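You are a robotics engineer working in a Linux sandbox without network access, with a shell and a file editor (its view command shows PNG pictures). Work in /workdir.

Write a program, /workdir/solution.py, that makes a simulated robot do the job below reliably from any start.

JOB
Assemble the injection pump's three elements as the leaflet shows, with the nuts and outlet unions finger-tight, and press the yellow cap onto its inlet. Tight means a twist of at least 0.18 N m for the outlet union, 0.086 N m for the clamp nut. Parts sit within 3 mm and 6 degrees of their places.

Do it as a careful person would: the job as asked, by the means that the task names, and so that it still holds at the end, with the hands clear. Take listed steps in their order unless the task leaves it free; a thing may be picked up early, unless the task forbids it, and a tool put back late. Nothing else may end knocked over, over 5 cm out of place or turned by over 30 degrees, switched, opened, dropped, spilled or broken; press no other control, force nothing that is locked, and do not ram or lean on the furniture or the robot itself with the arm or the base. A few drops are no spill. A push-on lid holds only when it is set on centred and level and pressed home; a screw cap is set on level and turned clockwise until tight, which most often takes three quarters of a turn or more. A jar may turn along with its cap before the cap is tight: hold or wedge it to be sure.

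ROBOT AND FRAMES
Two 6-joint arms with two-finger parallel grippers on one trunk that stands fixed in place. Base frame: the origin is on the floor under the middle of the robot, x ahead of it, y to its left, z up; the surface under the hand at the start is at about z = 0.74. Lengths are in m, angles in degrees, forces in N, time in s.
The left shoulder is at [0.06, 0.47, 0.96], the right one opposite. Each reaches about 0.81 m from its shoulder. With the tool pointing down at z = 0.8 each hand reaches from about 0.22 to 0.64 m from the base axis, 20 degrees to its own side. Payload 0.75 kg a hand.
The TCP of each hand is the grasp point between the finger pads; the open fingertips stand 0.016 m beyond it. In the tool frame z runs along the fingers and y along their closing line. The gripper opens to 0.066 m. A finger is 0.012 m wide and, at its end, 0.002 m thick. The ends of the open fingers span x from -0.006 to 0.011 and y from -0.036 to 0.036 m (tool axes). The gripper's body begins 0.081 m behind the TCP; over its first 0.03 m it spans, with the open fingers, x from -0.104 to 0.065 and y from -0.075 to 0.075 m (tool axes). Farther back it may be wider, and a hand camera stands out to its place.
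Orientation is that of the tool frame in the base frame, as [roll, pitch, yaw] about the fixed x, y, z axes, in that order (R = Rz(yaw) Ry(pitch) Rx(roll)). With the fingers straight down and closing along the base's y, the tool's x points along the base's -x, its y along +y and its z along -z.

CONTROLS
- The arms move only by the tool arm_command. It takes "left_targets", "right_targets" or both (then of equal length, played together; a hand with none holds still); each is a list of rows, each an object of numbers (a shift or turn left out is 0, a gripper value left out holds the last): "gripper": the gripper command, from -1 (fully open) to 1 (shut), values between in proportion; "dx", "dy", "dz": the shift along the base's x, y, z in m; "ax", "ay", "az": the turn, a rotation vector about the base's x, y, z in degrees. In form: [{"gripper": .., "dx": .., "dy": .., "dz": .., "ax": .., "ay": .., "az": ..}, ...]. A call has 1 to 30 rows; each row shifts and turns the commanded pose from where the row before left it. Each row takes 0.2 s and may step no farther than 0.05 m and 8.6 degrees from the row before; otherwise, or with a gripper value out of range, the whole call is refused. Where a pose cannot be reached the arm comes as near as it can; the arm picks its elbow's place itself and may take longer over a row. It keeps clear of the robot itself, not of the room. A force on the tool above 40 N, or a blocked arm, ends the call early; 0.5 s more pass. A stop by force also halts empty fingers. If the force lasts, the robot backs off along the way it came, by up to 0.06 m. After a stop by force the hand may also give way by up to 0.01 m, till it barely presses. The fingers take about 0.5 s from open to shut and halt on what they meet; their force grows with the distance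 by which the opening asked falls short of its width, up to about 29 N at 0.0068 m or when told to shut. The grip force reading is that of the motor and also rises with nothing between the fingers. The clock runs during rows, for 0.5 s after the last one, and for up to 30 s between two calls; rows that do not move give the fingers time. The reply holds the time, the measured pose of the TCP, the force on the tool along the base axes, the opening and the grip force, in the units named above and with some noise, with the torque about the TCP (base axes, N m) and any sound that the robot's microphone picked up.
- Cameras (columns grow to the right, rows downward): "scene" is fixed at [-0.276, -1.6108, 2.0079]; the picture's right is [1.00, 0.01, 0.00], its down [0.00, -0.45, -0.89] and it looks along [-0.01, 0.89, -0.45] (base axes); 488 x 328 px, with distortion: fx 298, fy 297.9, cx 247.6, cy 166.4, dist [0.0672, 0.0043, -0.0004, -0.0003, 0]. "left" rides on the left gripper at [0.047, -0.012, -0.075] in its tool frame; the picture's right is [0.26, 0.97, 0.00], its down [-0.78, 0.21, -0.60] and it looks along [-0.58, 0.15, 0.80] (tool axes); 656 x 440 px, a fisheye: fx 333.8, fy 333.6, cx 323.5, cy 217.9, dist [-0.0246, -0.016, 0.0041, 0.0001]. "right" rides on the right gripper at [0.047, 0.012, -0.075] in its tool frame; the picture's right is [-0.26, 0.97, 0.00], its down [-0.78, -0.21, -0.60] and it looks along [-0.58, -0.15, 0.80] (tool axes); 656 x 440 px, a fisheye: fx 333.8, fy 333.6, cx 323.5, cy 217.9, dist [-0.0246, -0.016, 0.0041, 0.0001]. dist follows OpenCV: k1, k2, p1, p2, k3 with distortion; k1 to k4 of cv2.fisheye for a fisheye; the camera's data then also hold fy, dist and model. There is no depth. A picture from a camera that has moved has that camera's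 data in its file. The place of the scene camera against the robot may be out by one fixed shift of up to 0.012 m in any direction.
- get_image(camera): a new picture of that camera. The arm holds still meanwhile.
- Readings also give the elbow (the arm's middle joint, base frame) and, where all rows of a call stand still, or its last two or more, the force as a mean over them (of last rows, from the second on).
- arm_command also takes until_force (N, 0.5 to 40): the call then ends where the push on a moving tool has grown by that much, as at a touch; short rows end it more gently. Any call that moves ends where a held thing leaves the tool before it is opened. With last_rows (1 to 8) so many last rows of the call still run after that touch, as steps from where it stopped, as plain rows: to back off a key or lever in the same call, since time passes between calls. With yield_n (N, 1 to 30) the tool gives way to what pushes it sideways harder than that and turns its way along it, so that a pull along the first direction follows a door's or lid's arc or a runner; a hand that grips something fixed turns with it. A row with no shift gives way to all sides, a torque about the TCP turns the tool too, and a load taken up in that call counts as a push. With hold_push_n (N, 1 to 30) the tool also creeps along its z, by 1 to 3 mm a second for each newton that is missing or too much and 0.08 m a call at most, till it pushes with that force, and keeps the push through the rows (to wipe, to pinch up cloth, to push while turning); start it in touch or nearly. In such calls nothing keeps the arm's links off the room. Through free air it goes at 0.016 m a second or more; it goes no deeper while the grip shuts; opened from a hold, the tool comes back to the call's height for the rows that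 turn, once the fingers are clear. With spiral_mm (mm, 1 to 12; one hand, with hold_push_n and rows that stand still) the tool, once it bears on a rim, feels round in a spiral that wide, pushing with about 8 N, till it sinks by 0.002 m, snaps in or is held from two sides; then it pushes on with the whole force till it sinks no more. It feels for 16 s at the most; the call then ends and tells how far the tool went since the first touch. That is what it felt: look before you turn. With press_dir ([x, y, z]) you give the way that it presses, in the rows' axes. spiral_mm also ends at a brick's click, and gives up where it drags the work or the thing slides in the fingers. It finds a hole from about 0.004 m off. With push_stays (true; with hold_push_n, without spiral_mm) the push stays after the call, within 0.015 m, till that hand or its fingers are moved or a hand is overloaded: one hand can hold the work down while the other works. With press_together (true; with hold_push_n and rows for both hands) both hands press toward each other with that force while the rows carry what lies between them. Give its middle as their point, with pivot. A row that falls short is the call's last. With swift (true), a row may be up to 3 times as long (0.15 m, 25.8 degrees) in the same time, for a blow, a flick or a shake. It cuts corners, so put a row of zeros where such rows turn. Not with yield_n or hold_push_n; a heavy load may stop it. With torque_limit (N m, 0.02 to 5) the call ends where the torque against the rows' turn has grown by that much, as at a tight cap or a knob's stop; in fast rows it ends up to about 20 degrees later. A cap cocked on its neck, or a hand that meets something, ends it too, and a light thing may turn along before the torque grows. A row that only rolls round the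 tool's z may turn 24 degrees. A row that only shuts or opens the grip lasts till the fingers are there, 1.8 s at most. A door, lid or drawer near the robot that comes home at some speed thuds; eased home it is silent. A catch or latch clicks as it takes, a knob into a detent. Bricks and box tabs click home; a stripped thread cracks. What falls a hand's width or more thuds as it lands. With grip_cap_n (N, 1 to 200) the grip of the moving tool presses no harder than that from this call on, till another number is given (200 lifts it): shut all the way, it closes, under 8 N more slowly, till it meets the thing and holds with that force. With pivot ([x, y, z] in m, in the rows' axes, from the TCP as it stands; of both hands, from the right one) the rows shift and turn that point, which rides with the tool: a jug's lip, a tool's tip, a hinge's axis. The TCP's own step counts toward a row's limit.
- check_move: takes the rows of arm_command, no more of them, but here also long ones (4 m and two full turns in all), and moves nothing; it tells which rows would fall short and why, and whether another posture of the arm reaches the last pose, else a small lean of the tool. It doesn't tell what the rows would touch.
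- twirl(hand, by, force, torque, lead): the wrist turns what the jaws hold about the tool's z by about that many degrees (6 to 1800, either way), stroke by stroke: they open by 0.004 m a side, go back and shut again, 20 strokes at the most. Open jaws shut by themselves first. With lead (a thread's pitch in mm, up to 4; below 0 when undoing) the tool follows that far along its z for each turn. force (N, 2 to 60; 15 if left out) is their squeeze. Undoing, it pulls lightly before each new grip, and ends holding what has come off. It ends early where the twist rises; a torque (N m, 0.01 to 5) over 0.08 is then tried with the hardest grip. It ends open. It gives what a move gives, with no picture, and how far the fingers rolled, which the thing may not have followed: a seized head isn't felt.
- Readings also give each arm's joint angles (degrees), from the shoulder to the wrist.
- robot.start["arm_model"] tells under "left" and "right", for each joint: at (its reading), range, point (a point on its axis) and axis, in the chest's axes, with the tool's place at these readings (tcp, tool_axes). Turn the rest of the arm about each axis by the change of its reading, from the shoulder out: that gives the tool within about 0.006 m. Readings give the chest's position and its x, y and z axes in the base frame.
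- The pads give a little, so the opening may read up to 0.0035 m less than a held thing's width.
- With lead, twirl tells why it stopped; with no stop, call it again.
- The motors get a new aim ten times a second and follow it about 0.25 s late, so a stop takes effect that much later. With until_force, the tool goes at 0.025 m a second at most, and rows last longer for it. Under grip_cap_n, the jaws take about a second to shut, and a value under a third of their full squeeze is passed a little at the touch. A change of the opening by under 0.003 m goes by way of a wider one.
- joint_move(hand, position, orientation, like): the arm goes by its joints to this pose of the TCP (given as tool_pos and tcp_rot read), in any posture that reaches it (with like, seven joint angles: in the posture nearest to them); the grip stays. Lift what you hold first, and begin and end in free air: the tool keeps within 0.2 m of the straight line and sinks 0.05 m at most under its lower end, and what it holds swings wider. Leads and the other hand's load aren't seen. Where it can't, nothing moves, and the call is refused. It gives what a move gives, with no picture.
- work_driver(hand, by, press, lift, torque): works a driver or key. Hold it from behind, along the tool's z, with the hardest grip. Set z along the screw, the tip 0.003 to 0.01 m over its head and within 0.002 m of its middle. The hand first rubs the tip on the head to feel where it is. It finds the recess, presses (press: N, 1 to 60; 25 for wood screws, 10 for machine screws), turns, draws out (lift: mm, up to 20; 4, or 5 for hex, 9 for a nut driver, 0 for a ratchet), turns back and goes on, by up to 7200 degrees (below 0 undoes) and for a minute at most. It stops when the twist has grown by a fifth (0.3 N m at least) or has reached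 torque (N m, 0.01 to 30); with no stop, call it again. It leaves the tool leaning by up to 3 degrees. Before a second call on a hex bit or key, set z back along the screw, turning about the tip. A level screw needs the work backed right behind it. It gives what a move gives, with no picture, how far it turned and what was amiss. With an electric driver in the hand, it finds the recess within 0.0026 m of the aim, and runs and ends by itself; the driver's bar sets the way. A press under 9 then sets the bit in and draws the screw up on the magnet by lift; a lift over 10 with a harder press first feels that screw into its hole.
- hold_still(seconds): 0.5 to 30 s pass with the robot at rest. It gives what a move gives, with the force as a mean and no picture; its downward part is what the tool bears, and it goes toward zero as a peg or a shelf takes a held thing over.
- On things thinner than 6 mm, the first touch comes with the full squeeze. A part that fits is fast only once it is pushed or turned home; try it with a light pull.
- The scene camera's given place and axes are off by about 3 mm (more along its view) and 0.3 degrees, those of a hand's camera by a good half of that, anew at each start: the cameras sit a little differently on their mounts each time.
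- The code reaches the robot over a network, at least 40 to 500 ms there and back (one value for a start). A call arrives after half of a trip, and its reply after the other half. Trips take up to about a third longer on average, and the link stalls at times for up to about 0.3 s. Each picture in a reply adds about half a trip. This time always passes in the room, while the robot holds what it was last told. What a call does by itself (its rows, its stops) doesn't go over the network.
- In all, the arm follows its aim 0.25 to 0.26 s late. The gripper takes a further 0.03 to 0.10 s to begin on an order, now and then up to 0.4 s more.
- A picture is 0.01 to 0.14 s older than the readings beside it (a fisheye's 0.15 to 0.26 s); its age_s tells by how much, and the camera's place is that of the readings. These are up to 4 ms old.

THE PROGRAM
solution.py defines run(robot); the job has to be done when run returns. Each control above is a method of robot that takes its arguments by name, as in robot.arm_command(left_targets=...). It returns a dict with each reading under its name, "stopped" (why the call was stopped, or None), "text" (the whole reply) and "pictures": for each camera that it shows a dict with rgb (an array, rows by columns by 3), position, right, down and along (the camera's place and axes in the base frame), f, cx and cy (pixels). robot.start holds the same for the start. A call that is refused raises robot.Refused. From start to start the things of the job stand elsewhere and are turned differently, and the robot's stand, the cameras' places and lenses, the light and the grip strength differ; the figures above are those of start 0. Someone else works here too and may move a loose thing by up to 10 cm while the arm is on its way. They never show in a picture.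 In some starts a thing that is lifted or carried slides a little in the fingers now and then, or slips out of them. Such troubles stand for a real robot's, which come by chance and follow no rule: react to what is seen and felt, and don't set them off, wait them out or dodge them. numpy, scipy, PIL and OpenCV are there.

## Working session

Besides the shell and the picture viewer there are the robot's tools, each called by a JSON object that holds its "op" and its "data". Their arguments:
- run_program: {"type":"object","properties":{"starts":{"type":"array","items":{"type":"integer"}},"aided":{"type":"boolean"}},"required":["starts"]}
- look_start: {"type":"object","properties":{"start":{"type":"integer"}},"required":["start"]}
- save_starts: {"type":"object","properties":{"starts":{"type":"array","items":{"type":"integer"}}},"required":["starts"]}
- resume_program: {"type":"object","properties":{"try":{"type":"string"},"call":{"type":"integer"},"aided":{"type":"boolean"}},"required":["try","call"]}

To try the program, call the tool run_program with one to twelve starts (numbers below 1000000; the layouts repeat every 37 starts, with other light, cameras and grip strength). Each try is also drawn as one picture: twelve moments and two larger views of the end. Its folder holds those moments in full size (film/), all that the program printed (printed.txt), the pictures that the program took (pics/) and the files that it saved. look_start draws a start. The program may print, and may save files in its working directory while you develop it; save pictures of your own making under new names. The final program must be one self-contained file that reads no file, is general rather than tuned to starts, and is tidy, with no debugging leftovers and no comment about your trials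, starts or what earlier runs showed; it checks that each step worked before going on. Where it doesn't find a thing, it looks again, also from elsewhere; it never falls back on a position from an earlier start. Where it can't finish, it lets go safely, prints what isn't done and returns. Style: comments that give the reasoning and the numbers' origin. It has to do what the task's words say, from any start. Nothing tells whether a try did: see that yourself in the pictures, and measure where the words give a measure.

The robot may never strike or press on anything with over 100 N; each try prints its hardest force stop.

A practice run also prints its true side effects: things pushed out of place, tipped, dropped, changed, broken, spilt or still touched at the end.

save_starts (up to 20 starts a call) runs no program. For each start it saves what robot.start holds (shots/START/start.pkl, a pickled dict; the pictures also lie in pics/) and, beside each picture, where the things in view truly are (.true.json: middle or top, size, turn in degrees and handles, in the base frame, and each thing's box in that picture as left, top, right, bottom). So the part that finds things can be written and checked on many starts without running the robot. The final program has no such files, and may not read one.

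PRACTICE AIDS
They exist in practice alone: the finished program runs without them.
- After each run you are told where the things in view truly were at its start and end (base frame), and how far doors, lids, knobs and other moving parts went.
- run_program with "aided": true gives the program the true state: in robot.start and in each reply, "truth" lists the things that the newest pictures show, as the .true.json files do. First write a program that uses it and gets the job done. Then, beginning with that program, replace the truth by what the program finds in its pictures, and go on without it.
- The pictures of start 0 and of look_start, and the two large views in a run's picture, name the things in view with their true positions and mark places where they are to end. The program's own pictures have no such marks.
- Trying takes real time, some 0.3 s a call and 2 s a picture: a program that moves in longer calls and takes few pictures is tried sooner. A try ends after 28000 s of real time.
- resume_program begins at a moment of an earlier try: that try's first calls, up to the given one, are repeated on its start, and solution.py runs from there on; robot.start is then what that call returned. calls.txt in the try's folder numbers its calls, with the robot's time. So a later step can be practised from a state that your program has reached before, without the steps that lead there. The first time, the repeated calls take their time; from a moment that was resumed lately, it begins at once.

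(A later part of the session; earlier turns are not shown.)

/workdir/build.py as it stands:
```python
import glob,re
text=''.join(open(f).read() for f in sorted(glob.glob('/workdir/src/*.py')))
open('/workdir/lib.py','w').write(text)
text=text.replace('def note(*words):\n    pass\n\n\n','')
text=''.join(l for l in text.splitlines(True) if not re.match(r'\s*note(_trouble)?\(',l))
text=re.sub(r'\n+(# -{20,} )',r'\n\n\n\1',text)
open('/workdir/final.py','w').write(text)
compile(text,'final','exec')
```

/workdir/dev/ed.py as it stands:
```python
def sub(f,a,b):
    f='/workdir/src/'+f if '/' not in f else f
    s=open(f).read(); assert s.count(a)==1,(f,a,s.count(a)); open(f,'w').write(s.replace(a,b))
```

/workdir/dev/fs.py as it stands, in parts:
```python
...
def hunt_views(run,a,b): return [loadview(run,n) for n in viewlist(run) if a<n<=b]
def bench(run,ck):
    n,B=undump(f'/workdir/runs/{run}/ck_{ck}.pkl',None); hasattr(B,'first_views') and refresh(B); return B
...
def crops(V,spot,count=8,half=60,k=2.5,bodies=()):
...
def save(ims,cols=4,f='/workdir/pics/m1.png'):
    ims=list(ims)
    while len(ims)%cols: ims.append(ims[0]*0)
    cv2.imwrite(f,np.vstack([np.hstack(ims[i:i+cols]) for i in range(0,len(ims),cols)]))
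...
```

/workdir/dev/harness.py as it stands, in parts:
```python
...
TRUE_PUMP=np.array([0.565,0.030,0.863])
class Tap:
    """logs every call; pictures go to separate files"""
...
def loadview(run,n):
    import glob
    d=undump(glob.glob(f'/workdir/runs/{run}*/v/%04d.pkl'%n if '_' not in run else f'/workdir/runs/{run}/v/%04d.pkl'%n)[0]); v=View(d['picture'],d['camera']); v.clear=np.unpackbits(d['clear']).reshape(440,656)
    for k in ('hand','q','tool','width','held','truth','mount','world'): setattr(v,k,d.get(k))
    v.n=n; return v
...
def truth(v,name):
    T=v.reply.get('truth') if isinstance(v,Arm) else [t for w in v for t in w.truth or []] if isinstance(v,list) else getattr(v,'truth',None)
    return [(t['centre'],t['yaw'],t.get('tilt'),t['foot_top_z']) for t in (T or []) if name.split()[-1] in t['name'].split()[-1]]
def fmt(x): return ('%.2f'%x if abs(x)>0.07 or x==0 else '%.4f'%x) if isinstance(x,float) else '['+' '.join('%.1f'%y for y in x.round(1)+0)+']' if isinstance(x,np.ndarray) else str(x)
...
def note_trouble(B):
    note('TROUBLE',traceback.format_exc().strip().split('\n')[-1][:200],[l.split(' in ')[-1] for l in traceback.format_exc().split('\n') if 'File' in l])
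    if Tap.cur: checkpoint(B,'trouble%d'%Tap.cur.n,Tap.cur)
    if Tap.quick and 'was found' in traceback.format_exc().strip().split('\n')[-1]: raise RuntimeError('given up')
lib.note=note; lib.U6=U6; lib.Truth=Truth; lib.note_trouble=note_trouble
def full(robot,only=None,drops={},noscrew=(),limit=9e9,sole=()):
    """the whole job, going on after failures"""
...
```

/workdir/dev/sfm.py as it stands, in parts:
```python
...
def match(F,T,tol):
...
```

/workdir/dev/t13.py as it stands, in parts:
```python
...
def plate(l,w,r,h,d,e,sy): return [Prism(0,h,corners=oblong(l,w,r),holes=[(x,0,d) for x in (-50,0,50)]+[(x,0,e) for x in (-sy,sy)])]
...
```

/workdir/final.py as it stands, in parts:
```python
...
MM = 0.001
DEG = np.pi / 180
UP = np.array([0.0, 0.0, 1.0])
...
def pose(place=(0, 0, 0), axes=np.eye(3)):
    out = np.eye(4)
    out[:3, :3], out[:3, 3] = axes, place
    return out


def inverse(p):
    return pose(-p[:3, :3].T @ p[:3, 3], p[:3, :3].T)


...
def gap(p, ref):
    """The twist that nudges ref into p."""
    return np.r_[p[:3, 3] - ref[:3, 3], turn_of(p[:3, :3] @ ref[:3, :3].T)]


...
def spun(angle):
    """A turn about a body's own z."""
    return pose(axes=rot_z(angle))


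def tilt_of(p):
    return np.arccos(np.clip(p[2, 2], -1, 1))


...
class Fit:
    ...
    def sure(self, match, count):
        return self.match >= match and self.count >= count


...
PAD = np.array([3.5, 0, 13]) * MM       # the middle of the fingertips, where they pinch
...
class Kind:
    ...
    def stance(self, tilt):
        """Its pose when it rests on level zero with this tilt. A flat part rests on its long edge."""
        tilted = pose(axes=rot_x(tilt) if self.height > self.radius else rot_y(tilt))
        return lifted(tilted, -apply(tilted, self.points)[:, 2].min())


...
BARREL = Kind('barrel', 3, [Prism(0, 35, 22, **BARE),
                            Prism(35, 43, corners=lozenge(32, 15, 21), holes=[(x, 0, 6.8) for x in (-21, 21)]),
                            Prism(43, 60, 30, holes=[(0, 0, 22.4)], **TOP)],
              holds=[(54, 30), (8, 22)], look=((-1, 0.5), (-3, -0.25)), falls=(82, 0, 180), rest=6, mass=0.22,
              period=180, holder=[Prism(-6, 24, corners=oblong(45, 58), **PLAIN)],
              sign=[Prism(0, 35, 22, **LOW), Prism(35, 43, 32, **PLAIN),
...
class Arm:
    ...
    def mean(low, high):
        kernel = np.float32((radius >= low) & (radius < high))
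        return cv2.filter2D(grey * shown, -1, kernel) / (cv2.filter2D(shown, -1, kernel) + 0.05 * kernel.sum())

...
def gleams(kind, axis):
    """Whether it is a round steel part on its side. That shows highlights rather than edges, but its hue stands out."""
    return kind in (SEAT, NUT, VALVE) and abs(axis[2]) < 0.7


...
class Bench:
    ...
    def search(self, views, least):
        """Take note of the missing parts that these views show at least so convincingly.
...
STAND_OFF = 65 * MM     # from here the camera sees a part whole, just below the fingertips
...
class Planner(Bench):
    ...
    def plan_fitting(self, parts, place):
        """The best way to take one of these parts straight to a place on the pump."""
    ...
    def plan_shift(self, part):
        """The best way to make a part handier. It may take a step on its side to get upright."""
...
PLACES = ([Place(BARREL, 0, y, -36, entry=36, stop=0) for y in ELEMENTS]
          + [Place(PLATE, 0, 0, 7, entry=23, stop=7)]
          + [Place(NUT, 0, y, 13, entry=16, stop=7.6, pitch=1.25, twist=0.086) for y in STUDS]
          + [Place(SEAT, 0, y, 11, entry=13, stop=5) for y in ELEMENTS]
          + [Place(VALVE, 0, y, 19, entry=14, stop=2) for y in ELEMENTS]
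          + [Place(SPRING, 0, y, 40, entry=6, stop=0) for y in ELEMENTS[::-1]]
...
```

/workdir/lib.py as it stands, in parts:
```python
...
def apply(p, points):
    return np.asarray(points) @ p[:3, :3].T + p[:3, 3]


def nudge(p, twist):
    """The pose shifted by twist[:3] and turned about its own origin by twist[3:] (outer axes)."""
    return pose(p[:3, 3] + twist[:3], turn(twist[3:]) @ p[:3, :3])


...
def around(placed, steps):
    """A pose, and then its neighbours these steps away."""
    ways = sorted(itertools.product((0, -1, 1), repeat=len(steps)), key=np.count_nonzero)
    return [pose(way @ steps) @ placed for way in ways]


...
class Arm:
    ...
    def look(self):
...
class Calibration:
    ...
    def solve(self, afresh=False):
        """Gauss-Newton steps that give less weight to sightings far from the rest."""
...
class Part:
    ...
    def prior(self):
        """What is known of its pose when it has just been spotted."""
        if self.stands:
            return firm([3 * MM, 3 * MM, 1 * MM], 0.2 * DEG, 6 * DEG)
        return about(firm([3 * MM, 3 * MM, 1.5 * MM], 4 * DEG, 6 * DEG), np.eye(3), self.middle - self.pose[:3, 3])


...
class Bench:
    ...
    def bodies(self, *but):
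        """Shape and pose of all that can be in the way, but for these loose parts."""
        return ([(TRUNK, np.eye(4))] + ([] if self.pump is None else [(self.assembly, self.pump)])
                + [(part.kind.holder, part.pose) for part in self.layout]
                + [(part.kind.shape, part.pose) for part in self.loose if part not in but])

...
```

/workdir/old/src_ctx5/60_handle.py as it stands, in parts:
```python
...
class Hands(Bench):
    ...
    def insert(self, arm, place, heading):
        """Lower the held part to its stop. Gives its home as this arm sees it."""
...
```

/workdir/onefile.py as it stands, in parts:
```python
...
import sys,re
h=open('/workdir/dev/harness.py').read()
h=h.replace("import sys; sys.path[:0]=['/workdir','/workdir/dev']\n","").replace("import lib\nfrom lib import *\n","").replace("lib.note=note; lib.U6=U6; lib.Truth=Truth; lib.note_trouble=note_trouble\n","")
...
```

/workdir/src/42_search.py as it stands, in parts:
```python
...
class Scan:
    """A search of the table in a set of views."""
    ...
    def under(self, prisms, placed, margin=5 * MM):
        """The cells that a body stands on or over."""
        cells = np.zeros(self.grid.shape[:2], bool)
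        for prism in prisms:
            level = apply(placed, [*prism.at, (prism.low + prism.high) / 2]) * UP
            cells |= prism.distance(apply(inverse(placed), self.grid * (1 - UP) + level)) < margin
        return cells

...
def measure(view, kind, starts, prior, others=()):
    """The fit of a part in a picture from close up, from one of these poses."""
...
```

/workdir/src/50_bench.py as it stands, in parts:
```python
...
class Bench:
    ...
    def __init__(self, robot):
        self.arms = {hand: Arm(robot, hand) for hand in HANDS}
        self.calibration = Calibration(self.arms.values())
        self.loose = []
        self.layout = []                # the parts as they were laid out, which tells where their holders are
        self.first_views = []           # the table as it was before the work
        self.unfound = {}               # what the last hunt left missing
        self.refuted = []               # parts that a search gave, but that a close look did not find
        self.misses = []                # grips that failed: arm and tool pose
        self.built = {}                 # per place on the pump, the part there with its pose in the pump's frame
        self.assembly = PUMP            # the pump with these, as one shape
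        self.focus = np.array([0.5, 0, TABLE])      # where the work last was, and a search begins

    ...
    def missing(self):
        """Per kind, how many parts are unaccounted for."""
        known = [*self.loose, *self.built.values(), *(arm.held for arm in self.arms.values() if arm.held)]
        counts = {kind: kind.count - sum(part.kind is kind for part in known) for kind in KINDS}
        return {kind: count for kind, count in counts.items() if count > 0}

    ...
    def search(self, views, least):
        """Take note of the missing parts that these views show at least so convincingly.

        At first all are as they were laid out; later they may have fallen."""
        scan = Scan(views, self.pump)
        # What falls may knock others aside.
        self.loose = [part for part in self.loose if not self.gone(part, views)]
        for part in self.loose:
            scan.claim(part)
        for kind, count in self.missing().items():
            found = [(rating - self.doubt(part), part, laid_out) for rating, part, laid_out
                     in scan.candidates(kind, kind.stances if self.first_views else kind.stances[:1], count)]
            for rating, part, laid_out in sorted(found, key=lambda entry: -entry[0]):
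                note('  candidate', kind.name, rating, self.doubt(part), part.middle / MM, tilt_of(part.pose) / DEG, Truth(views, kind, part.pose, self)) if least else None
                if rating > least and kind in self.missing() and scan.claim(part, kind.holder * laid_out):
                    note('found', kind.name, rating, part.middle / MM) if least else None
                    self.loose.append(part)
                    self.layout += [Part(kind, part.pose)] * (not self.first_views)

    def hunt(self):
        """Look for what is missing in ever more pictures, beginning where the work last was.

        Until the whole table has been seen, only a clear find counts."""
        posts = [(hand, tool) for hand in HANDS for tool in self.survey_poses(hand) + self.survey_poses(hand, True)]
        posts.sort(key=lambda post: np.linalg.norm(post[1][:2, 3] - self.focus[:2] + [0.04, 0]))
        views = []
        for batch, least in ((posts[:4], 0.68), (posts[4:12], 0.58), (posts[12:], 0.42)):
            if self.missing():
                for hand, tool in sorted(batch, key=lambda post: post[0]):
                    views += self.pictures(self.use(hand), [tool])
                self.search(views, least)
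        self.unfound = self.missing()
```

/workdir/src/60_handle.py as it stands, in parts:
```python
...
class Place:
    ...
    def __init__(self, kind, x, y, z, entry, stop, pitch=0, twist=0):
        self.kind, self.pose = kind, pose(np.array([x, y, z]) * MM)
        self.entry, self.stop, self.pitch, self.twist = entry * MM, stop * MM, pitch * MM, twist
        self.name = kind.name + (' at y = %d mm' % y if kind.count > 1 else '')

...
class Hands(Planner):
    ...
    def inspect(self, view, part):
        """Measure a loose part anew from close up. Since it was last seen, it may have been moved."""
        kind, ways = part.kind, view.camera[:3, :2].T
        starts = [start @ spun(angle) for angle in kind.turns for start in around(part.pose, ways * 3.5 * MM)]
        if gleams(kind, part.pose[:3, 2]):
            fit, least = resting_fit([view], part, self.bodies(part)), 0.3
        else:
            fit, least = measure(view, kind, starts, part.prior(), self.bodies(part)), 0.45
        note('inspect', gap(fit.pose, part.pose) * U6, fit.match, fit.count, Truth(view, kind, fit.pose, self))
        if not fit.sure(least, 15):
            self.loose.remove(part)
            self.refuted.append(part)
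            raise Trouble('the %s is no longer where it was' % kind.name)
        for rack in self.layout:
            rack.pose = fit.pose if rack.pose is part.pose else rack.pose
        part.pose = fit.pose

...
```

```bash
cd /workdir && sed -n 28,260p src/42_search.py
```

```text
def gleams(kind, axis):
    """Whether it is a round steel part on its side. That shows highlights rather than edges, but its hue stands out."""
    return kind in (SEAT, NUT, VALVE) and abs(axis[2]) < 0.7


def round_evidence(view, kind, laid_out, middles, axis):
    """Evidence for a part with its middle at each of these points and its axis this way, and the share in sight."""
    back = view.camera[:3, 3] - middles
    distance, toward = np.linalg.norm(back, axis=1), unit(back - np.outer(back @ axis, axis))
    anchors = view.project(middles)
    scale = np.stack([view.project(middles + MM * way) - anchors
                      for way in (toward, np.cross(axis, toward), axis)], 1) / MM
    slopes = np.rint(np.arcsin(back @ axis / distance) / (8 * DEG)) * 8 * DEG
    evidence = np.zeros((2, len(middles)))
    for slope in np.unique(slopes):
        chosen = slopes == slope
        points, tangents, nearer = outline(kind, laid_out, slope)
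        offsets = points @ scale[chosen] / (1 - nearer / distance[chosen, None])[..., None]
        evidence[:, chosen] = edge_evidence(view, anchors[chosen, None] + offsets, tangents @ scale[chosen])
        if gleams(kind, axis):
            points, weights = silhouette(kind, slope)
            hues = view.sample(view.steel, anchors[chosen, None] + points @ scale[chosen])
            # The table's own hue varies by about 0.02. The power brings a correlation to the scale of a fit's match.
            correlation = hues @ weights / np.sqrt(len(weights) * (hues.var(1) + 0.02 ** 2))
            evidence[0, chosen] = np.maximum(evidence[0, chosen], evidence[1, chosen] * correlation.clip(0) ** 2.6)
    return evidence


class Part:
    def __init__(self, kind, placed):
        self.kind, self.pose = kind, placed

    @property
    def middle(self):
        return apply(self.pose, self.kind.height / 2 * UP)

    @property
    def stands(self):
        return tilt_of(self.pose) < 10 * DEG

    def prior(self):
        """What is known of its pose when it has just been spotted."""
        if self.stands:
            return firm([3 * MM, 3 * MM, 1 * MM], 0.2 * DEG, 6 * DEG)
        return about(firm([3 * MM, 3 * MM, 1.5 * MM], 4 * DEG, 6 * DEG), np.eye(3), self.middle - self.pose[:3, 3])


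class Scan:
    """A search of the table in a set of views."""

    CELL = 2.5 * MM

    def __init__(self, views, pump):
        self.views = views
        self.busy = {view: cv2.blur(np.uint8(view.edge_maps.max(0)), (17, 17)) for view in views}
        axes = np.arange(0.21, 0.78, self.CELL), np.arange(-0.62, 0.62, self.CELL)      # all within reach
        self.grid = np.stack(np.meshgrid(*axes, [TABLE], indexing='ij'), -1)[:, :, 0]
        self.others = [(PUMP_BODY, pump)]
        # A part may also have fallen onto the pump's base plate.
        self.grid[self.under(PUMP_BODY[:1], pump, 0), 2] += PUMP_BODY[0].high - PUMP_BODY[0].low
        self.free = ~self.under(PUMP_BODY[1:], pump)

    def under(self, prisms, placed, margin=5 * MM):
        """The cells that a body stands on or over."""
        cells = np.zeros(self.grid.shape[:2], bool)
        for prism in prisms:
            level = apply(placed, [*prism.at, (prism.low + prism.high) / 2]) * UP
            cells |= prism.distance(apply(inverse(placed), self.grid * (1 - UP) + level)) < margin
        return cells

    def claim(self, part, holder=()):
        """Keep a part's cells out of the further search. Tells whether it was not taken for another one."""
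        cell = np.rint((part.middle - self.grid[0, 0])[:2] / self.CELL).astype(int)
        free = self.free[tuple(np.clip(cell, 0, np.array(self.free.shape) - 1))]
        if free:
            self.free &= ~self.under([*part.kind.shape, *holder], part.pose)
        return free

    def sight(self, middles):
        """Per view, the weight of its say on each point, and whether it shows anything but table there."""
        weights, busy = np.zeros((2, len(self.views), len(middles)), np.float32)
        for k, view in enumerate(self.views):
            eye = view.camera[:3, 3]
            distance = np.linalg.norm(middles - eye, axis=1)
            near = np.flatnonzero(distance < 0.4)
            pixels = view.project(middles[near])
            weights[k, near] = view.shows(pixels) * (0.25 / distance[near]) ** 2
            busy[k, near] = view.sample(self.busy[view], pixels) > 6
            near = np.flatnonzero(busy[k] * weights[k])
            for prisms, placed in self.others:
                weights[k, near] *= ~hidden_by(prisms, placed, middles[near], eye)
        return weights, busy

    def guesses(self, kind, stance, count):
        """The poses in this stance that look most like the part, over all views, each with its score."""
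        laid_out, part = stance is kind.stances[0], Part(kind, stance)
        middles = self.grid[self.free] + part.middle * UP
        weights, busy = self.sight(middles)
        likely = np.flatnonzero((weights * busy).sum(0) > 0.5 * weights.sum(0))
        # On its side, turns that move its ends by a cell each.
        step = min(2 * self.CELL / kind.height, 15 * DEG)
        yaws = np.arange(0, 2 * np.pi, step) if abs(stance[2, 2]) < 0.9 else [0]
        total = np.zeros((len(yaws), 2, len(likely)))
        for view, weight, shows in zip(self.views, weights[:, likely], busy[:, likely]):
            total[:, 1] += weight * (1 - shows)
            chosen = np.flatnonzero(weight * shows)
            for row, yaw in zip(total, yaws):
                row[:, chosen] += weight[chosen] * round_evidence(view, kind, laid_out, middles[likely[chosen]],
                                                                  rot_z(yaw) @ stance[:3, 2])
        scores = total[:, 0] / (total[:, 1] + 0.5)
        score, cells = np.zeros(self.free.shape), tuple(np.argwhere(self.free)[likely].T)
        score[cells] = scores.max(0)
        peaks = np.flatnonzero(((score == cv2.dilate(score, np.ones((7, 7)))) & (score > 0.07))[cells])
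        peaks = sorted(peaks, key=lambda peak: -scores[:, peak].max())[:count]
        return [(scores[:, peak].max(), pose(middles[likely[peak]], rot_z(yaws[scores[:, peak].argmax()]))
                 @ pose(-part.middle) @ stance) for peak in peaks]

    def candidates(self, kind, stances, count):
        """What may be parts of a kind in these stances, each with how convincing it is."""
        for stance in stances:
            laid_out = stance is kind.stances[0]
            shape = kind.shape + kind.holder * laid_out
            for score, placed in self.guesses(kind, stance, count + 5 * len(stances)):
                part = Part(kind, placed)
                views = nearest(self.views, part.middle)
                off = off_colour(views, part)
                if off < 0.25:
                    part.pose = best_turn(views[:2], kind, shape, placed)
                    fit = resting_fit(views, part, self.others, shape)
                    if kind is PLATE:
                        # The hole that was spotted may be any of the three, and one end may lie on something.
                        fit = best_fit(views, shape, around(fit.pose, 50 * MM * fit.pose[None, :3, 1]),
                                       part.prior() if laid_out else firm(3 * MM, 4 * DEG), self.others)
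                    if fit.sure(0.38, 15):
                        yield fit.match + score - off, Part(kind, fit.pose), laid_out


def resting_fit(views, part, others, shape=None):
    """The fit of a part that rests about there, by its edges or, if that does better, by its silhouette."""
    fit = Fit(views, shape or part.kind.shape, part.pose, part.prior(), others, reaches=(4, 3, 2))
    if views and gleams(part.kind, part.pose[:3, 2]):
        # Coarsely, then finely. The views disagree by a millimetre or two, so each has a spot of its own.
        spots, yaw = np.tile(part.middle, (len(views), 1)), 0
        for angle, step in ((6 * DEG, 1.5 * MM), (1.5 * DEG, 0.4 * MM)):
            yaws, steps = yaw + np.arange(-3, 4) * angle, np.mgrid[-4:5, -4:5, 0:1].reshape(3, -1).T * step
            evidence, shown = np.moveaxis([[round_evidence(view, part.kind, False, spot + steps, axis)
                                            for view, spot in zip(views, spots)]
                                           for axis in (rot_z(each) @ part.pose[:3, 2] for each in yaws)], 2, 0)
            scores = evidence.max(-1).sum(1) / (shown.max(-1).sum(1) + 0.1)
            spots, yaw = spots + steps[evidence[scores.argmax()].argmax(-1)], yaws[scores.argmax()]
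        if scores.max() > fit.match - 0.1:
            fit.pose = pose(spots.mean(0), rot_z(yaw)) @ pose(-part.middle) @ part.pose
            fit.match = max(scores.max(), fit.match)
    return fit


def best_turn(views, kind, shape, placed):
    """The pose turned about the part's own axis so that it suits the edges in the views best."""
    def evidence(turned):
        total = np.zeros(2)
        for view in views:
            _, pixels, normals = edge_rows(view, shape, turned)
            if len(pixels):
                total += edge_evidence(view, pixels, normals[:, ::-1] * [1, -1]) * len(pixels)
        return total[0] / (total[1] + 20)

    turns = np.arange(0, max(kind.period, DEG), max(2.5 * MM / kind.radius, 2 * DEG))
    return max((placed @ spun(angle) for angle in turns), key=evidence)


def measure(view, kind, starts, prior, others=()):
    """The fit of a part in a picture from close up, from one of these poses."""
    if kind is not SPRING:
        return best_fit([view], kind.shape, starts, prior, others)
    # Any coil of a spring would pass for its end. So the whole wire is first laid on thin dark lines.
    middle = Part(kind, starts[0]).middle
    back = view.camera[:3, 3] - middle
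    size = int(3.5 * MM * view.focal[0] / np.linalg.norm(back)) | 1
    dark = cv2.morphologyEx(np.log(view.smooth.mean(2) + 20), cv2.MORPH_BLACKHAT,
                            cv2.getStructuringElement(cv2.MORPH_ELLIPSE, (size, size)))
    side = unit(np.cross(view.camera[:3, 1], back))
    shifts = np.mgrid[-7:7.1:0.5, -7:7.1:0.5].reshape(2, -1).T * MM @ [side, np.cross(unit(back), side)]
    wires = view.project([apply(starts[0] @ spun(k * 30 * DEG), COILS.corners) for k in range(12)])
    moves = view.project(middle + shifts) - view.project(middle)
    scores = view.sample(dark / (dark + 0.7), wires + moves[:, None, None]).mean(2)
    shift, k = np.unravel_index(scores.argmax(), scores.shape)
    fit = Fit([view], [COILS], pose(shifts[shift]) @ starts[0] @ spun(k * 30 * DEG), prior, others, reaches=(2, 2, 2))
    fit.pose = fit.pose @ spun(-yaw_of(inverse(starts[0]) @ fit.pose))      # where the wire ends does not matter
    fit.match = np.sqrt(2 * scores.max())       # a spring scores 0.15 to 0.55, an empty place 0.12 at most
    return fit


def nearest(views, point):
    """The three views that show a point from closest."""
    return sorted((view for view in views if view.shows(view.project(point[None]))[0]),
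                  key=lambda view: np.linalg.norm(view.camera[:3, 3] - point))[:3]


def tint(views, part):
    """Warmth (red against blue) and brightness of a part, as logarithms relative to the table."""
    kind = part.kind
    ring = along_ring((0, 0), 0.33 * kind.width, 0, 1)[0]
    points = apply(part.pose, np.vstack([ring + share * kind.height * UP for share in (0.6, 0.85)]))
    colours = [np.zeros((0, 3))]
    for view in views:
        pixels = view.project(points)
        colours.append(np.log((view.sample(view.smooth, pixels)[view.shows(pixels)] + 8) / (view.table_colour() + 8)))
    red, green, blue = np.vstack(colours).T
    if not len(red):
        return np.nan, np.nan
    if kind is CAP:     # glare bleaches most of its top, and its inside is dark
        return (red - blue).max(), np.median(green) if part.stands else green.max()
    return np.median(red - blue), np.median(green)


def off_colour(views, part):
    """How far a part's tint lies outside what is usual for its kind. Shadow and glare can do that."""
    values = tint(views, part)
    return np.abs(values - np.clip(values, *part.kind.look.T)).sum()
```

```bash
cd /workdir/dev && cat > t99.py <<'EOF'
from fs import *
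ims=[]
for run,n in (('050_start16',334),('050_start40',331),('050_start53',483)):
    B=bench(run,'p08'); v=loadview(run,n)
    part=min((p for p in B.loose if p.kind is VALVE),key=lambda p:np.linalg.norm(p.middle-apply(v.tool,PAD+STAND_OFF*UP)))
    ways=v.camera[:3,:2].T
    F=[Fit([v],VALVE.shape,s,part.prior(),B.bodies(part),reaches=(6,4,3,2,2)) for s in around(part.pose,ways*3.5*MM)]
    print(run,part.middle,['%.2f/%d %s'%(f.match,f.count,fmt(gap(f.pose,part.pose)[:3]*1000)) for f in F])
    b=max(F,key=lambda f:f.match)
    ims+=crops([v],part.middle,1,45,3.5,[(VALVE.shape,F[0].pose)])+crops([v],part.middle,1,45,3.5,[(VALVE.shape,b.pose)])
V=hunt_views('050_start31',106,200); B=bench('050_start31','trouble106')
ims+=[cv2.resize(i,ims[0].shape[:2]) for i in crops(V,np.array([0.657,0.355,0.785]),3,90,2)]
V=hunt_views('050_start31',265,354)
ims+=[cv2.resize(i,ims[0].shape[:2]) for i in crops(V,np.array([0.657,0.355,0.785]),3,90,2)]
save(ims)
EOF
python3 t99.py
```

```text
050_start16 [0.49 0.24 0.76] ['0.53/59 [-0.9 -0.6 0.3]', '0.40/56 [-1.1 -0.5 -3.1]', '0.58/67 [-2.2 2.3 2.8]', '0.56/63 [-1.1 -0.2 0.7]', '0.14/59 [2.9 2.5 -0.6]', '0.24/56 [-3.8 -0.6 -2.9]', '0.20/63 [0.0 -4.3 4.3]', '0.22/56 [1.2 1.9 -3.9]', '0.17/65 [3.9 2.5 2.6]']
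050_start40 [0.49 0.24 0.76] ['0.63/63 [-0.1 -0.7 0.3]', '0.47/61 [-0.7 0.3 -3.3]', '0.67/68 [-1.6 2.8 2.8]', '0.28/63 [-2.3 -2.0 0.7]', '0.29/63 [1.4 0.1 -0.5]', '0.33/61 [-3.0 -0.3 -2.8]', '0.27/69 [-1.6 -4.1 4.1]', '0.29/61 [1.3 1.3 -3.8]', '0.19/67 [3.3 1.2 2.8]']
050_start53 [0.49 0.24 0.76] ['0.57/63 [0.2 -0.6 0.3]', '0.45/61 [-0.2 0.0 -3.2]', '0.60/68 [-1.2 2.7 2.8]', '0.26/65 [-1.9 -2.3 0.7]', '0.23/63 [2.5 0.8 -0.5]', '0.22/61 [-2.6 -0.9 -2.7]', '0.29/69 [-0.5 -4.8 4.3]', '0.26/61 [2.1 1.4 -3.7]', '0.16/67 [3.5 1.2 2.7]']
```

View /workdir/pics/m1.png

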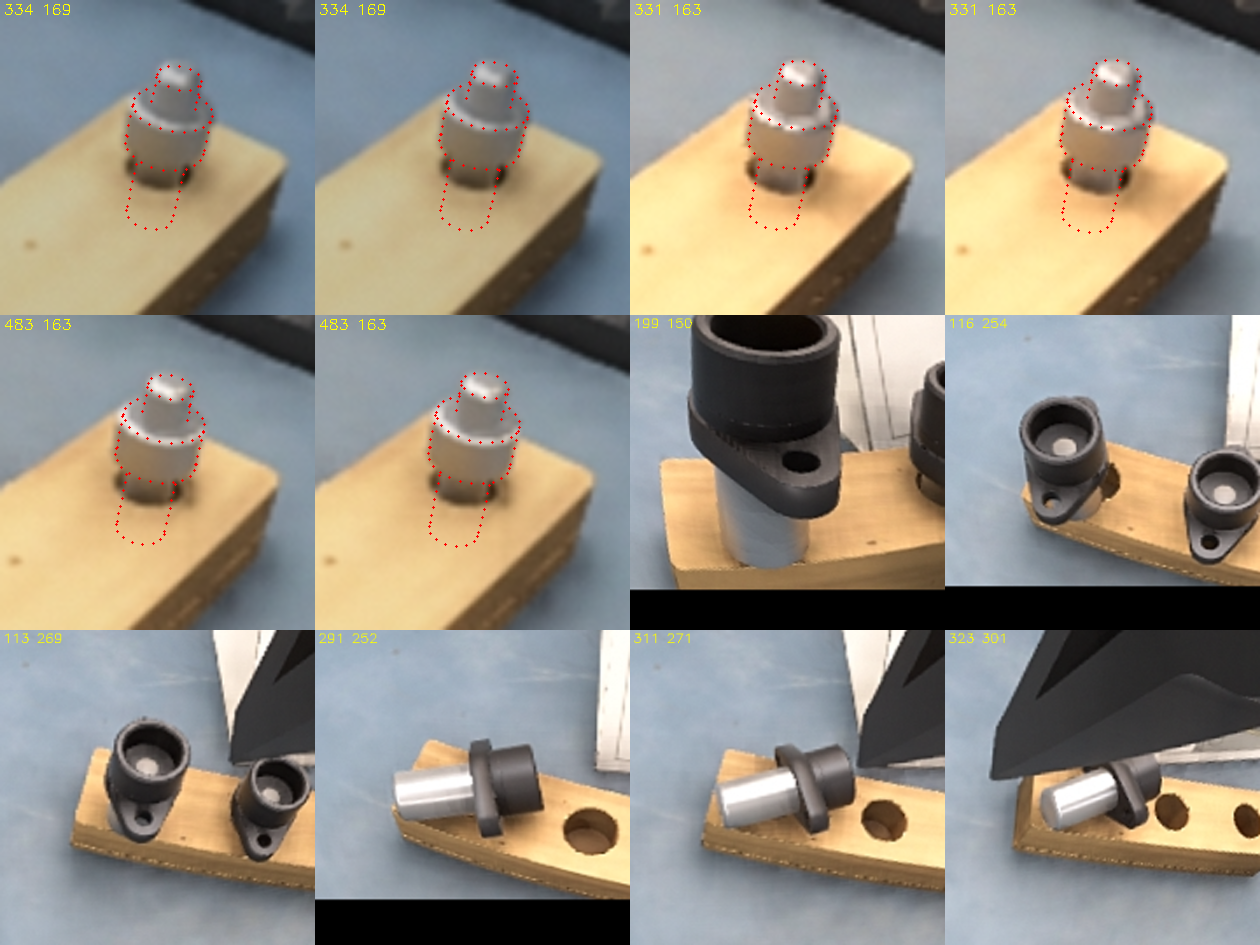

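```bash
cd /workdir && python3 - <<'EOF'
import sys
sys.path.insert(0,'dev')
from ed import sub
sub('60_handle.py',"""            fit, least = measure(view, kind, starts, part.prior(), self.bodies(part)), 0.45
""","""            fit, least = measure(view, kind, starts, part.prior(), self.bodies(part)), 0.45
            # One picture leaves the depth open. That comes from what was known, not from where the fit began.
            pull = part.prior()[:, :3] @ gap(part.pose, fit.pose)[:3]
            fit.pose = nudge(fit.pose, np.linalg.solve(fit.information + part.prior(), pull))
""")
sub('42_search.py',"""    def __init__(self, views, pump):
""","""    def __init__(self, views, pump, layout):
""")
sub('42_search.py',"""        # A part may also have fallen onto the pump's base plate.
        self.grid[self.under(PUMP_BODY[:1], pump, 0), 2] += PUMP_BODY[0].high - PUMP_BODY[0].low
        self.free = ~self.under(PUMP_BODY[1:], pump)
""","""        self.free = ~self.under(PUMP_BODY[1:], pump)
        # A part may also have fallen onto the pump's base plate or onto a holder.
        self.ground = self.grid.copy()
        for prism, placed in [(PUMP_BODY[0], pump)] + [(each, old.pose) for old in layout for each in old.kind.holder]:
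            self.ground[self.under([prism], placed, 0), 2] = placed[2, 3] + prism.high
""")
sub('42_search.py',"""        middles = self.grid[self.free] + part.middle * UP
""","""        middles = (self.grid if laid_out else self.ground)[self.free] + part.middle * UP
""")
sub('50_bench.py',"scan = Scan(views, self.pump)","scan = Scan(views, self.pump, self.layout)")
sub('50_bench.py',"""        Until the whole table has been seen, only a clear find counts.\"\"\"
""","""        Until the whole table has been seen, only a clear find counts. If the last hunt was in vain,
        even a poor one is worth a close look.\"\"\"
""")
sub('50_bench.py',"""        views = []
        for batch, least in ((posts[:4], 0.68), (posts[4:12], 0.58), (posts[12:], 0.42)):""","""        views, lowest = [], 0.15 if self.missing() == self.unfound else 0.42
        for batch, least in ((posts[:4], 0.68), (posts[4:12], 0.58), (posts[12:], lowest)):""")
EOF
grep -n "falls=\|stances" src/*.py | cut -c1-200
```

```text
src/26_models.py:91:        self.stances = [pose(rest * MM * UP)] + [self.stance(tilt * DEG) for tilt in falls]
src/26_models.py:103:              holds=[(54, 30), (8, 22)], look=((-1, 0.5), (-3, -0.25)), falls=(82, 0, 180), rest=6, mass=0.22,
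src/26_models.py:109:             holds=[(0, 44)], look=((-1, 2), (-1, 1)), falls=(0, 27), rest=16, mass=0.3, period=180,
src/26_models.py:114:           holds=[(10.6, 13.5), (1, 18)], look=((-0.2, 0.35), (-0.4, 0.5)), falls=(104, 180), period=60)
src/26_models.py:117:            holds=[(20, 15), (2, 22)], look=((-0.2, 0.35), (-0.4, 0.5)), falls=(102, 180))
src/26_models.py:119:             holds=[(20.5, 12)], look=((-0.2, 0.55), (-0.4, 1)), falls=(79, 0), rest=6,
src/26_models.py:122:              holds=[(15.5, 12)], look=((-0.2, 0.9), (-2, -0.35)), falls=(90, 0), rest=6)
src/26_models.py:129:             holds=[(27.5, 26), (38.5, 22), (52, 14), (14, 26)], look=((0.45, 3), (-0.5, 1)), falls=(90, 180),
src/26_models.py:132:           holds=[(10, 20), (6, 20)], look=((0.45, 3), (0.05, 1)), falls=(90, 180))
src/42_search.py:127:        laid_out, part = stance is kind.stances[0], Part(kind, stance)
src/42_search.py:149:    def candidates(self, kind, stances, count):
src/42_search.py:150:        """What may be parts of a kind in these stances, each with how convincing it is."""
src/42_search.py:151:        for stance in stances:
src/42_search.py:152:            laid_out = stance is kind.stances[0]
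src/42_search.py:154:            for score, placed in self.guesses(kind, stance, count + 5 * len(stances)):
src/50_bench.py:219:                     in scan.candidates(kind, kind.stances if self.first_views else kind.stances[:1], count)]
src/55_plan.py:127:        stances = [np.eye(4)]
src/55_plan.py:130:            stances += [kind.stance(tilt) @ spun(-90 * DEG - spin) for tilt in (rock, -rock, tilt_of(kind.stances[1]))]
src/55_plan.py:132:                 for spot in spots[:1 + fallen] for stance in stances for yaw in SPINS[::2]]
```

```bash
cd /workdir && python3 - <<'EOF'
import sys
sys.path.insert(0,'dev')
from ed import sub
sub('42_search.py',"""        middles = (self.grid if laid_out else self.ground)[self.free] + part.middle * UP
""","""        racked = laid_out and stance[2, 3] > 0
        middles = (self.grid if racked else self.ground)[self.free] + part.middle * UP
""")
EOF
python3 build.py; awk 'length>120' final.py | wc -l; cd dev; cat > t100.py <<'EOF'
from fs import *
import re,glob,collections
E=collections.defaultdict(list)
for run in sorted(os.path.basename(f) for f in glob.glob('/workdir/runs/050_*'))[int(sys.argv[1])::2]:
    B=bench(run,'survey')
    for l in open(f'/workdir/runs/{run}/notes.txt'):
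        m=re.match(r'(\d+) inspect',l)
        if not m: continue
        v=loadview(run,int(m[1])); _,B.loose,built,B.layout=v.world
        part=min(B.loose,key=lambda p:np.linalg.norm(p.middle-apply(v.tool,PAD+STAND_OFF*UP))); kind=part.kind
        if gleams(kind,part.pose[:3,2]): continue
        ways=v.camera[:3,:2].T
        starts=[start@spun(a) for a in kind.turns for start in around(part.pose,ways*3.5*MM)]
        fit=measure(v,kind,starts,part.prior(),B.bodies(part))
        if not fit.sure(0.45,15): continue
        new=nudge(fit.pose,np.linalg.solve(fit.information+part.prior(),part.prior()[:,:3]@gap(part.pose,fit.pose)[:3]))
        T=truth(v,kind.name)
        if not T: continue
        def err(p):
            q=apply(inverse(B.pump),apply(p,kind.height/2*UP))+TRUE_PUMP
            return min(((q-t[0])*1000 for t in T),key=np.linalg.norm)
        a,b=err(fit.pose),err(new)
        if np.linalg.norm(a)<15:
            E[kind.name].append(np.r_[a,b])
            if np.linalg.norm(a-b)>1.2: print(run,m[1],kind.name,a,b)
for k,e in E.items(): e=np.array(e); print(k,len(e),'rms',np.sqrt((e**2).mean(0)),'max',np.abs(e).max(0))
EOF
cat > t101.py <<'EOF'
from fs import *
for run,ck,a,b,least in (('050_start31','trouble106',106,122,0.68),('050_start31','p01',265,278,0.68),('050_start31','p01',265,304,0.58)):
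    B=bench(run,ck)
    for arm in B.arms.values(): arm.held=None
    print(run,ck,b); B.search(hunt_views(run,a,b),least)
    if not B.missing():
        p=B.loose[-1]; pl=B.plan_fitting([p],PLACES[2]); sh=B.plan_shift(p); print('fit',pl.merit,'shift',sh.merit,sh.arm and tilt_of(sh.goal)/DEG, 'all',B.plan_fitting([q for q in B.loose if q.kind is BARREL],PLACES[2]).part is p)
EOF
(python3 t100.py 0 > /tmp/a0.txt; python3 t101.py > /tmp/a2.txt) 2>&1 & python3 t100.py 1 > /tmp/a1.txt; wait; cat /tmp/a0.txt /tmp/a1.txt /tmp/a2.txt
```

```text
0
050_start13 219 clamp nut [-0.05 -1.31  0.47] [ 0.98 -0.02 -0.95]
050_start13 261 clamp nut [-0.03  1.96  0.98] [ 0.56 -0.06 -1.2 ]
050_start13 503 delivery valve [-0.13  1.01  1.77] [ 0.9  -1.1  -0.55]
050_start13 529 delivery valve [-0.24 -0.76  1.59] [ 1.28  0.36 -0.63]
050_start24 384 delivery valve [-0.7  2.1  1.5] [ 1.15 -0.52 -0.66]
050_start24 410 delivery valve [-0.39  2.19  2.03] [ 0.66  0.09 -0.32]
050_start28 313 valve seat [ 0.86 -0.34  1.94] [ 1.64 -1.55  0.95]
050_start40 331 delivery valve [-2.12  3.13  2.1 ] [-0.82  0.34  0.03]
050_start53 483 delivery valve [-0.73  3.15  2.63] [0.48 0.49 0.67]
barrel 19 rms [0.99 0.82 0.78 1.01 0.82 0.76] max [1.84 1.52 1.21 1.84 1.55 1.15]
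outlet union 27 rms [1.58 0.98 0.97 1.61 0.95 0.92] max [3.7  3.91 2.06 3.75 3.69 2.1 ]
clamp plate 6 rms [1.58 0.62 1.56 1.58 0.62 1.55] max [2.06 1.21 2.36 2.06 1.2  2.34]
clamp nut 15 rms [1.74 1.1  0.94 1.9  0.97 1.23] max [4.14 1.96 2.03 4.37 2.32 2.33]
valve seat 22 rms [1.1  0.9  0.89 1.19 1.02 0.74] max [2.54 2.48 1.94 2.39 2.78 1.3 ]
delivery valve 19 rms [1.25 1.45 1.24 1.27 0.8  0.69] max [2.34 3.15 2.63 2.44 1.41 1.39]
delivery spring 17 rms [1.52 0.59 0.83 1.81 0.56 0.83] max [4.06 1.24 2.16 4.78 1.17 1.83]
dust cap 6 rms [1.62 0.99 0.77 1.67 1.04 0.65] max [2.29 1.78 1.26 2.52 1.96 1.06]
050_start16 334 delivery valve [-0.61  3.04  2.84] [0.71 0.11 0.65]
050_start38 423 delivery valve [-0.6   1.74  2.29] [ 0.9  -0.34  0.16]
050_start52 367 clamp nut [-0.84  0.71  1.64] [ 0.24 -0.74 -0.6 ]
050_start52 462 delivery valve [-1.94  1.19  2.01] [ 0.05 -1.56  0.19]
barrel 19 rms [0.73 0.68 0.86 0.7  0.67 0.83] max [1.65 1.25 1.66 1.44 1.26 1.64]
clamp plate 9 rms [0.91 1.08 0.8  0.91 1.06 0.79] max [1.35 2.51 1.29 1.35 2.47 1.26]
clamp nut 12 rms [1.04 0.83 1.11 1.14 0.77 1.25] max [2.4  1.76 1.75 2.63 1.63 1.92]
valve seat 19 rms [1.03 0.74 0.84 1.08 0.8  0.76] max [2.53 1.43 1.36 2.71 1.47 1.36]
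delivery valve 19 rms [0.88 1.01 1.02 0.83 0.74 0.45] max [1.94 3.04 2.84 1.57 1.56 0.86]
delivery spring 18 rms [0.83 0.46 0.56 0.94 0.41 0.62] max [1.7  1.03 1.37 1.95 1.01 1.34]
outlet union 32 rms [1.31 0.68 0.66 1.32 0.66 0.62] max [2.35 1.73 1.68 2.41 1.59 1.51]
dust cap 6 rms [1.34 0.64 0.41 1.38 0.71 0.49] max [2.24 1.18 0.86 2.33 1.4  0.88]
050_start31 trouble106 122
   candidate barrel 0.91 0.08 [645.3 362.8 799.9] 0.0376 T[2.6 -1.1 0.3] y-81 t0 z-93
 found barrel 0.91 [645.3 362.8 799.9]
   candidate barrel 0.55 0.00 [522.9 61.6 776.1] 0.0027 T--
   candidate barrel 0.46 0.0349 [601.3 160.1 763.4] 80.01 T[57.0 84.2 12.9] y-90 t0 z-117
   candidate barrel 0.44 0.0568 [708.0 302.8 755.1] 82.92 T[-47.9 -1.9 21.1] y-90 t0 z-117
   candidate barrel 0.40 0.12 [779.6 106.8 755.2] 81.55 T--
   candidate barrel 0.17 0.14 [759.4 228.4 755.1] 84.34 T[-100.2 13.9 21.2] y-90 t0 z-117
   candidate barrel 0.0396 0.23 [762.7 229.7 770.1] 179.45 T[-103.5 12.6 6.2] y-90 t0 z-117
fit 10.92108233546644 shift 10.853044910438648 0.030995009816872077 all False
050_start31 p01 278
   candidate barrel 0.76 0.0439 [656.6 356.2 784.4] 83.19 T[0.2 -0.6 0.8] y-133 t83 z-107
 found barrel 0.76 [656.6 356.2 784.4]
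   candidate barrel 0.49 0.0314 [674.2 325.2 784.7] 77.13 T[-17.8 30.1 0.6] y-133 t83 z-107
   candidate barrel 0.47 0.0648 [654.4 335.8 775.6] 0.0010 T[2.1 19.8 9.6] y-133 t83 z-107
   candidate barrel 0.43 0.08 [644.7 330.7 785.5] 83.40 T[11.8 25.0 -0.3] y-133 t83 z-107
   candidate barrel 0.41 0.07 [636.3 354.9 776.1] 0.0037 T[20.4 0.9 9.1] y-133 t83 z-107
   candidate barrel 0.40 0.10 [516.5 -199.8 770.0] 175.52 T--
fit -inf shift -4.178335266251312 9.073852683129545 all False
050_start31 p01 304
   candidate barrel 0.80 0.0441 [654.6 356.1 785.9] 82.62 T[2.2 -0.6 -0.7] y-133 t83 z-107
 found barrel 0.80 [654.6 356.1 785.9]
   candidate barrel 0.17 0.12 [758.0 227.5 754.5] 80.46 T--
   candidate barrel 0.12 0.19 [754.9 220.8 776.2] 0.0079 T--
   candidate barrel 0.09 0.25 [733.3 231.0 756.3] 83.19 T--
   candidate barrel 0.0398 0.21 [746.9 232.6 755.9] 84.34 T--
fit -inf shift -1.0726559970496652 9.073852683129545 all False
```

```bash
cd /workdir && python3 - <<'EOF'
import sys
sys.path.insert(0,'dev')
from ed import sub
sub('/workdir/dev/harness.py',"""    if Tap.quick and 'was found' in traceback.format_exc().strip().split('\\n')[-1]: raise RuntimeError('given up')""",
"""    lost='was found' in traceback.format_exc().strip().split('\\n')[-1]; Tap.lost=(getattr(Tap,'lost',0)+1)*lost
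    if Tap.quick and Tap.lost>=Tap.quick: Tap.lost=0; raise RuntimeError('given up')""")
EOF
cat > solution.py <<'EOF'
import sys; sys.path[:0]=['/workdir','/workdir/dev']
from harness import *
def run(robot):
    import random
    n=int(os.getcwd().split('start')[-1]); random.seed(n+500); Tap.quick=2
    only,drops=[((0,1,2,3,4,5),(0,1,2,3,4,5)),((0,1,2,4,15,16,17,18),(4,15,16,17,18)),((1,4,5,7,10,13,18),(4,5,7,10,13,18))][n%3]
    full(robot,only=only,drops={k:random.uniform(0.2,0.8) for k in drops},noscrew=(4,5,15,16,17),limit=1200)
EOF
```

```text
(no output)
```

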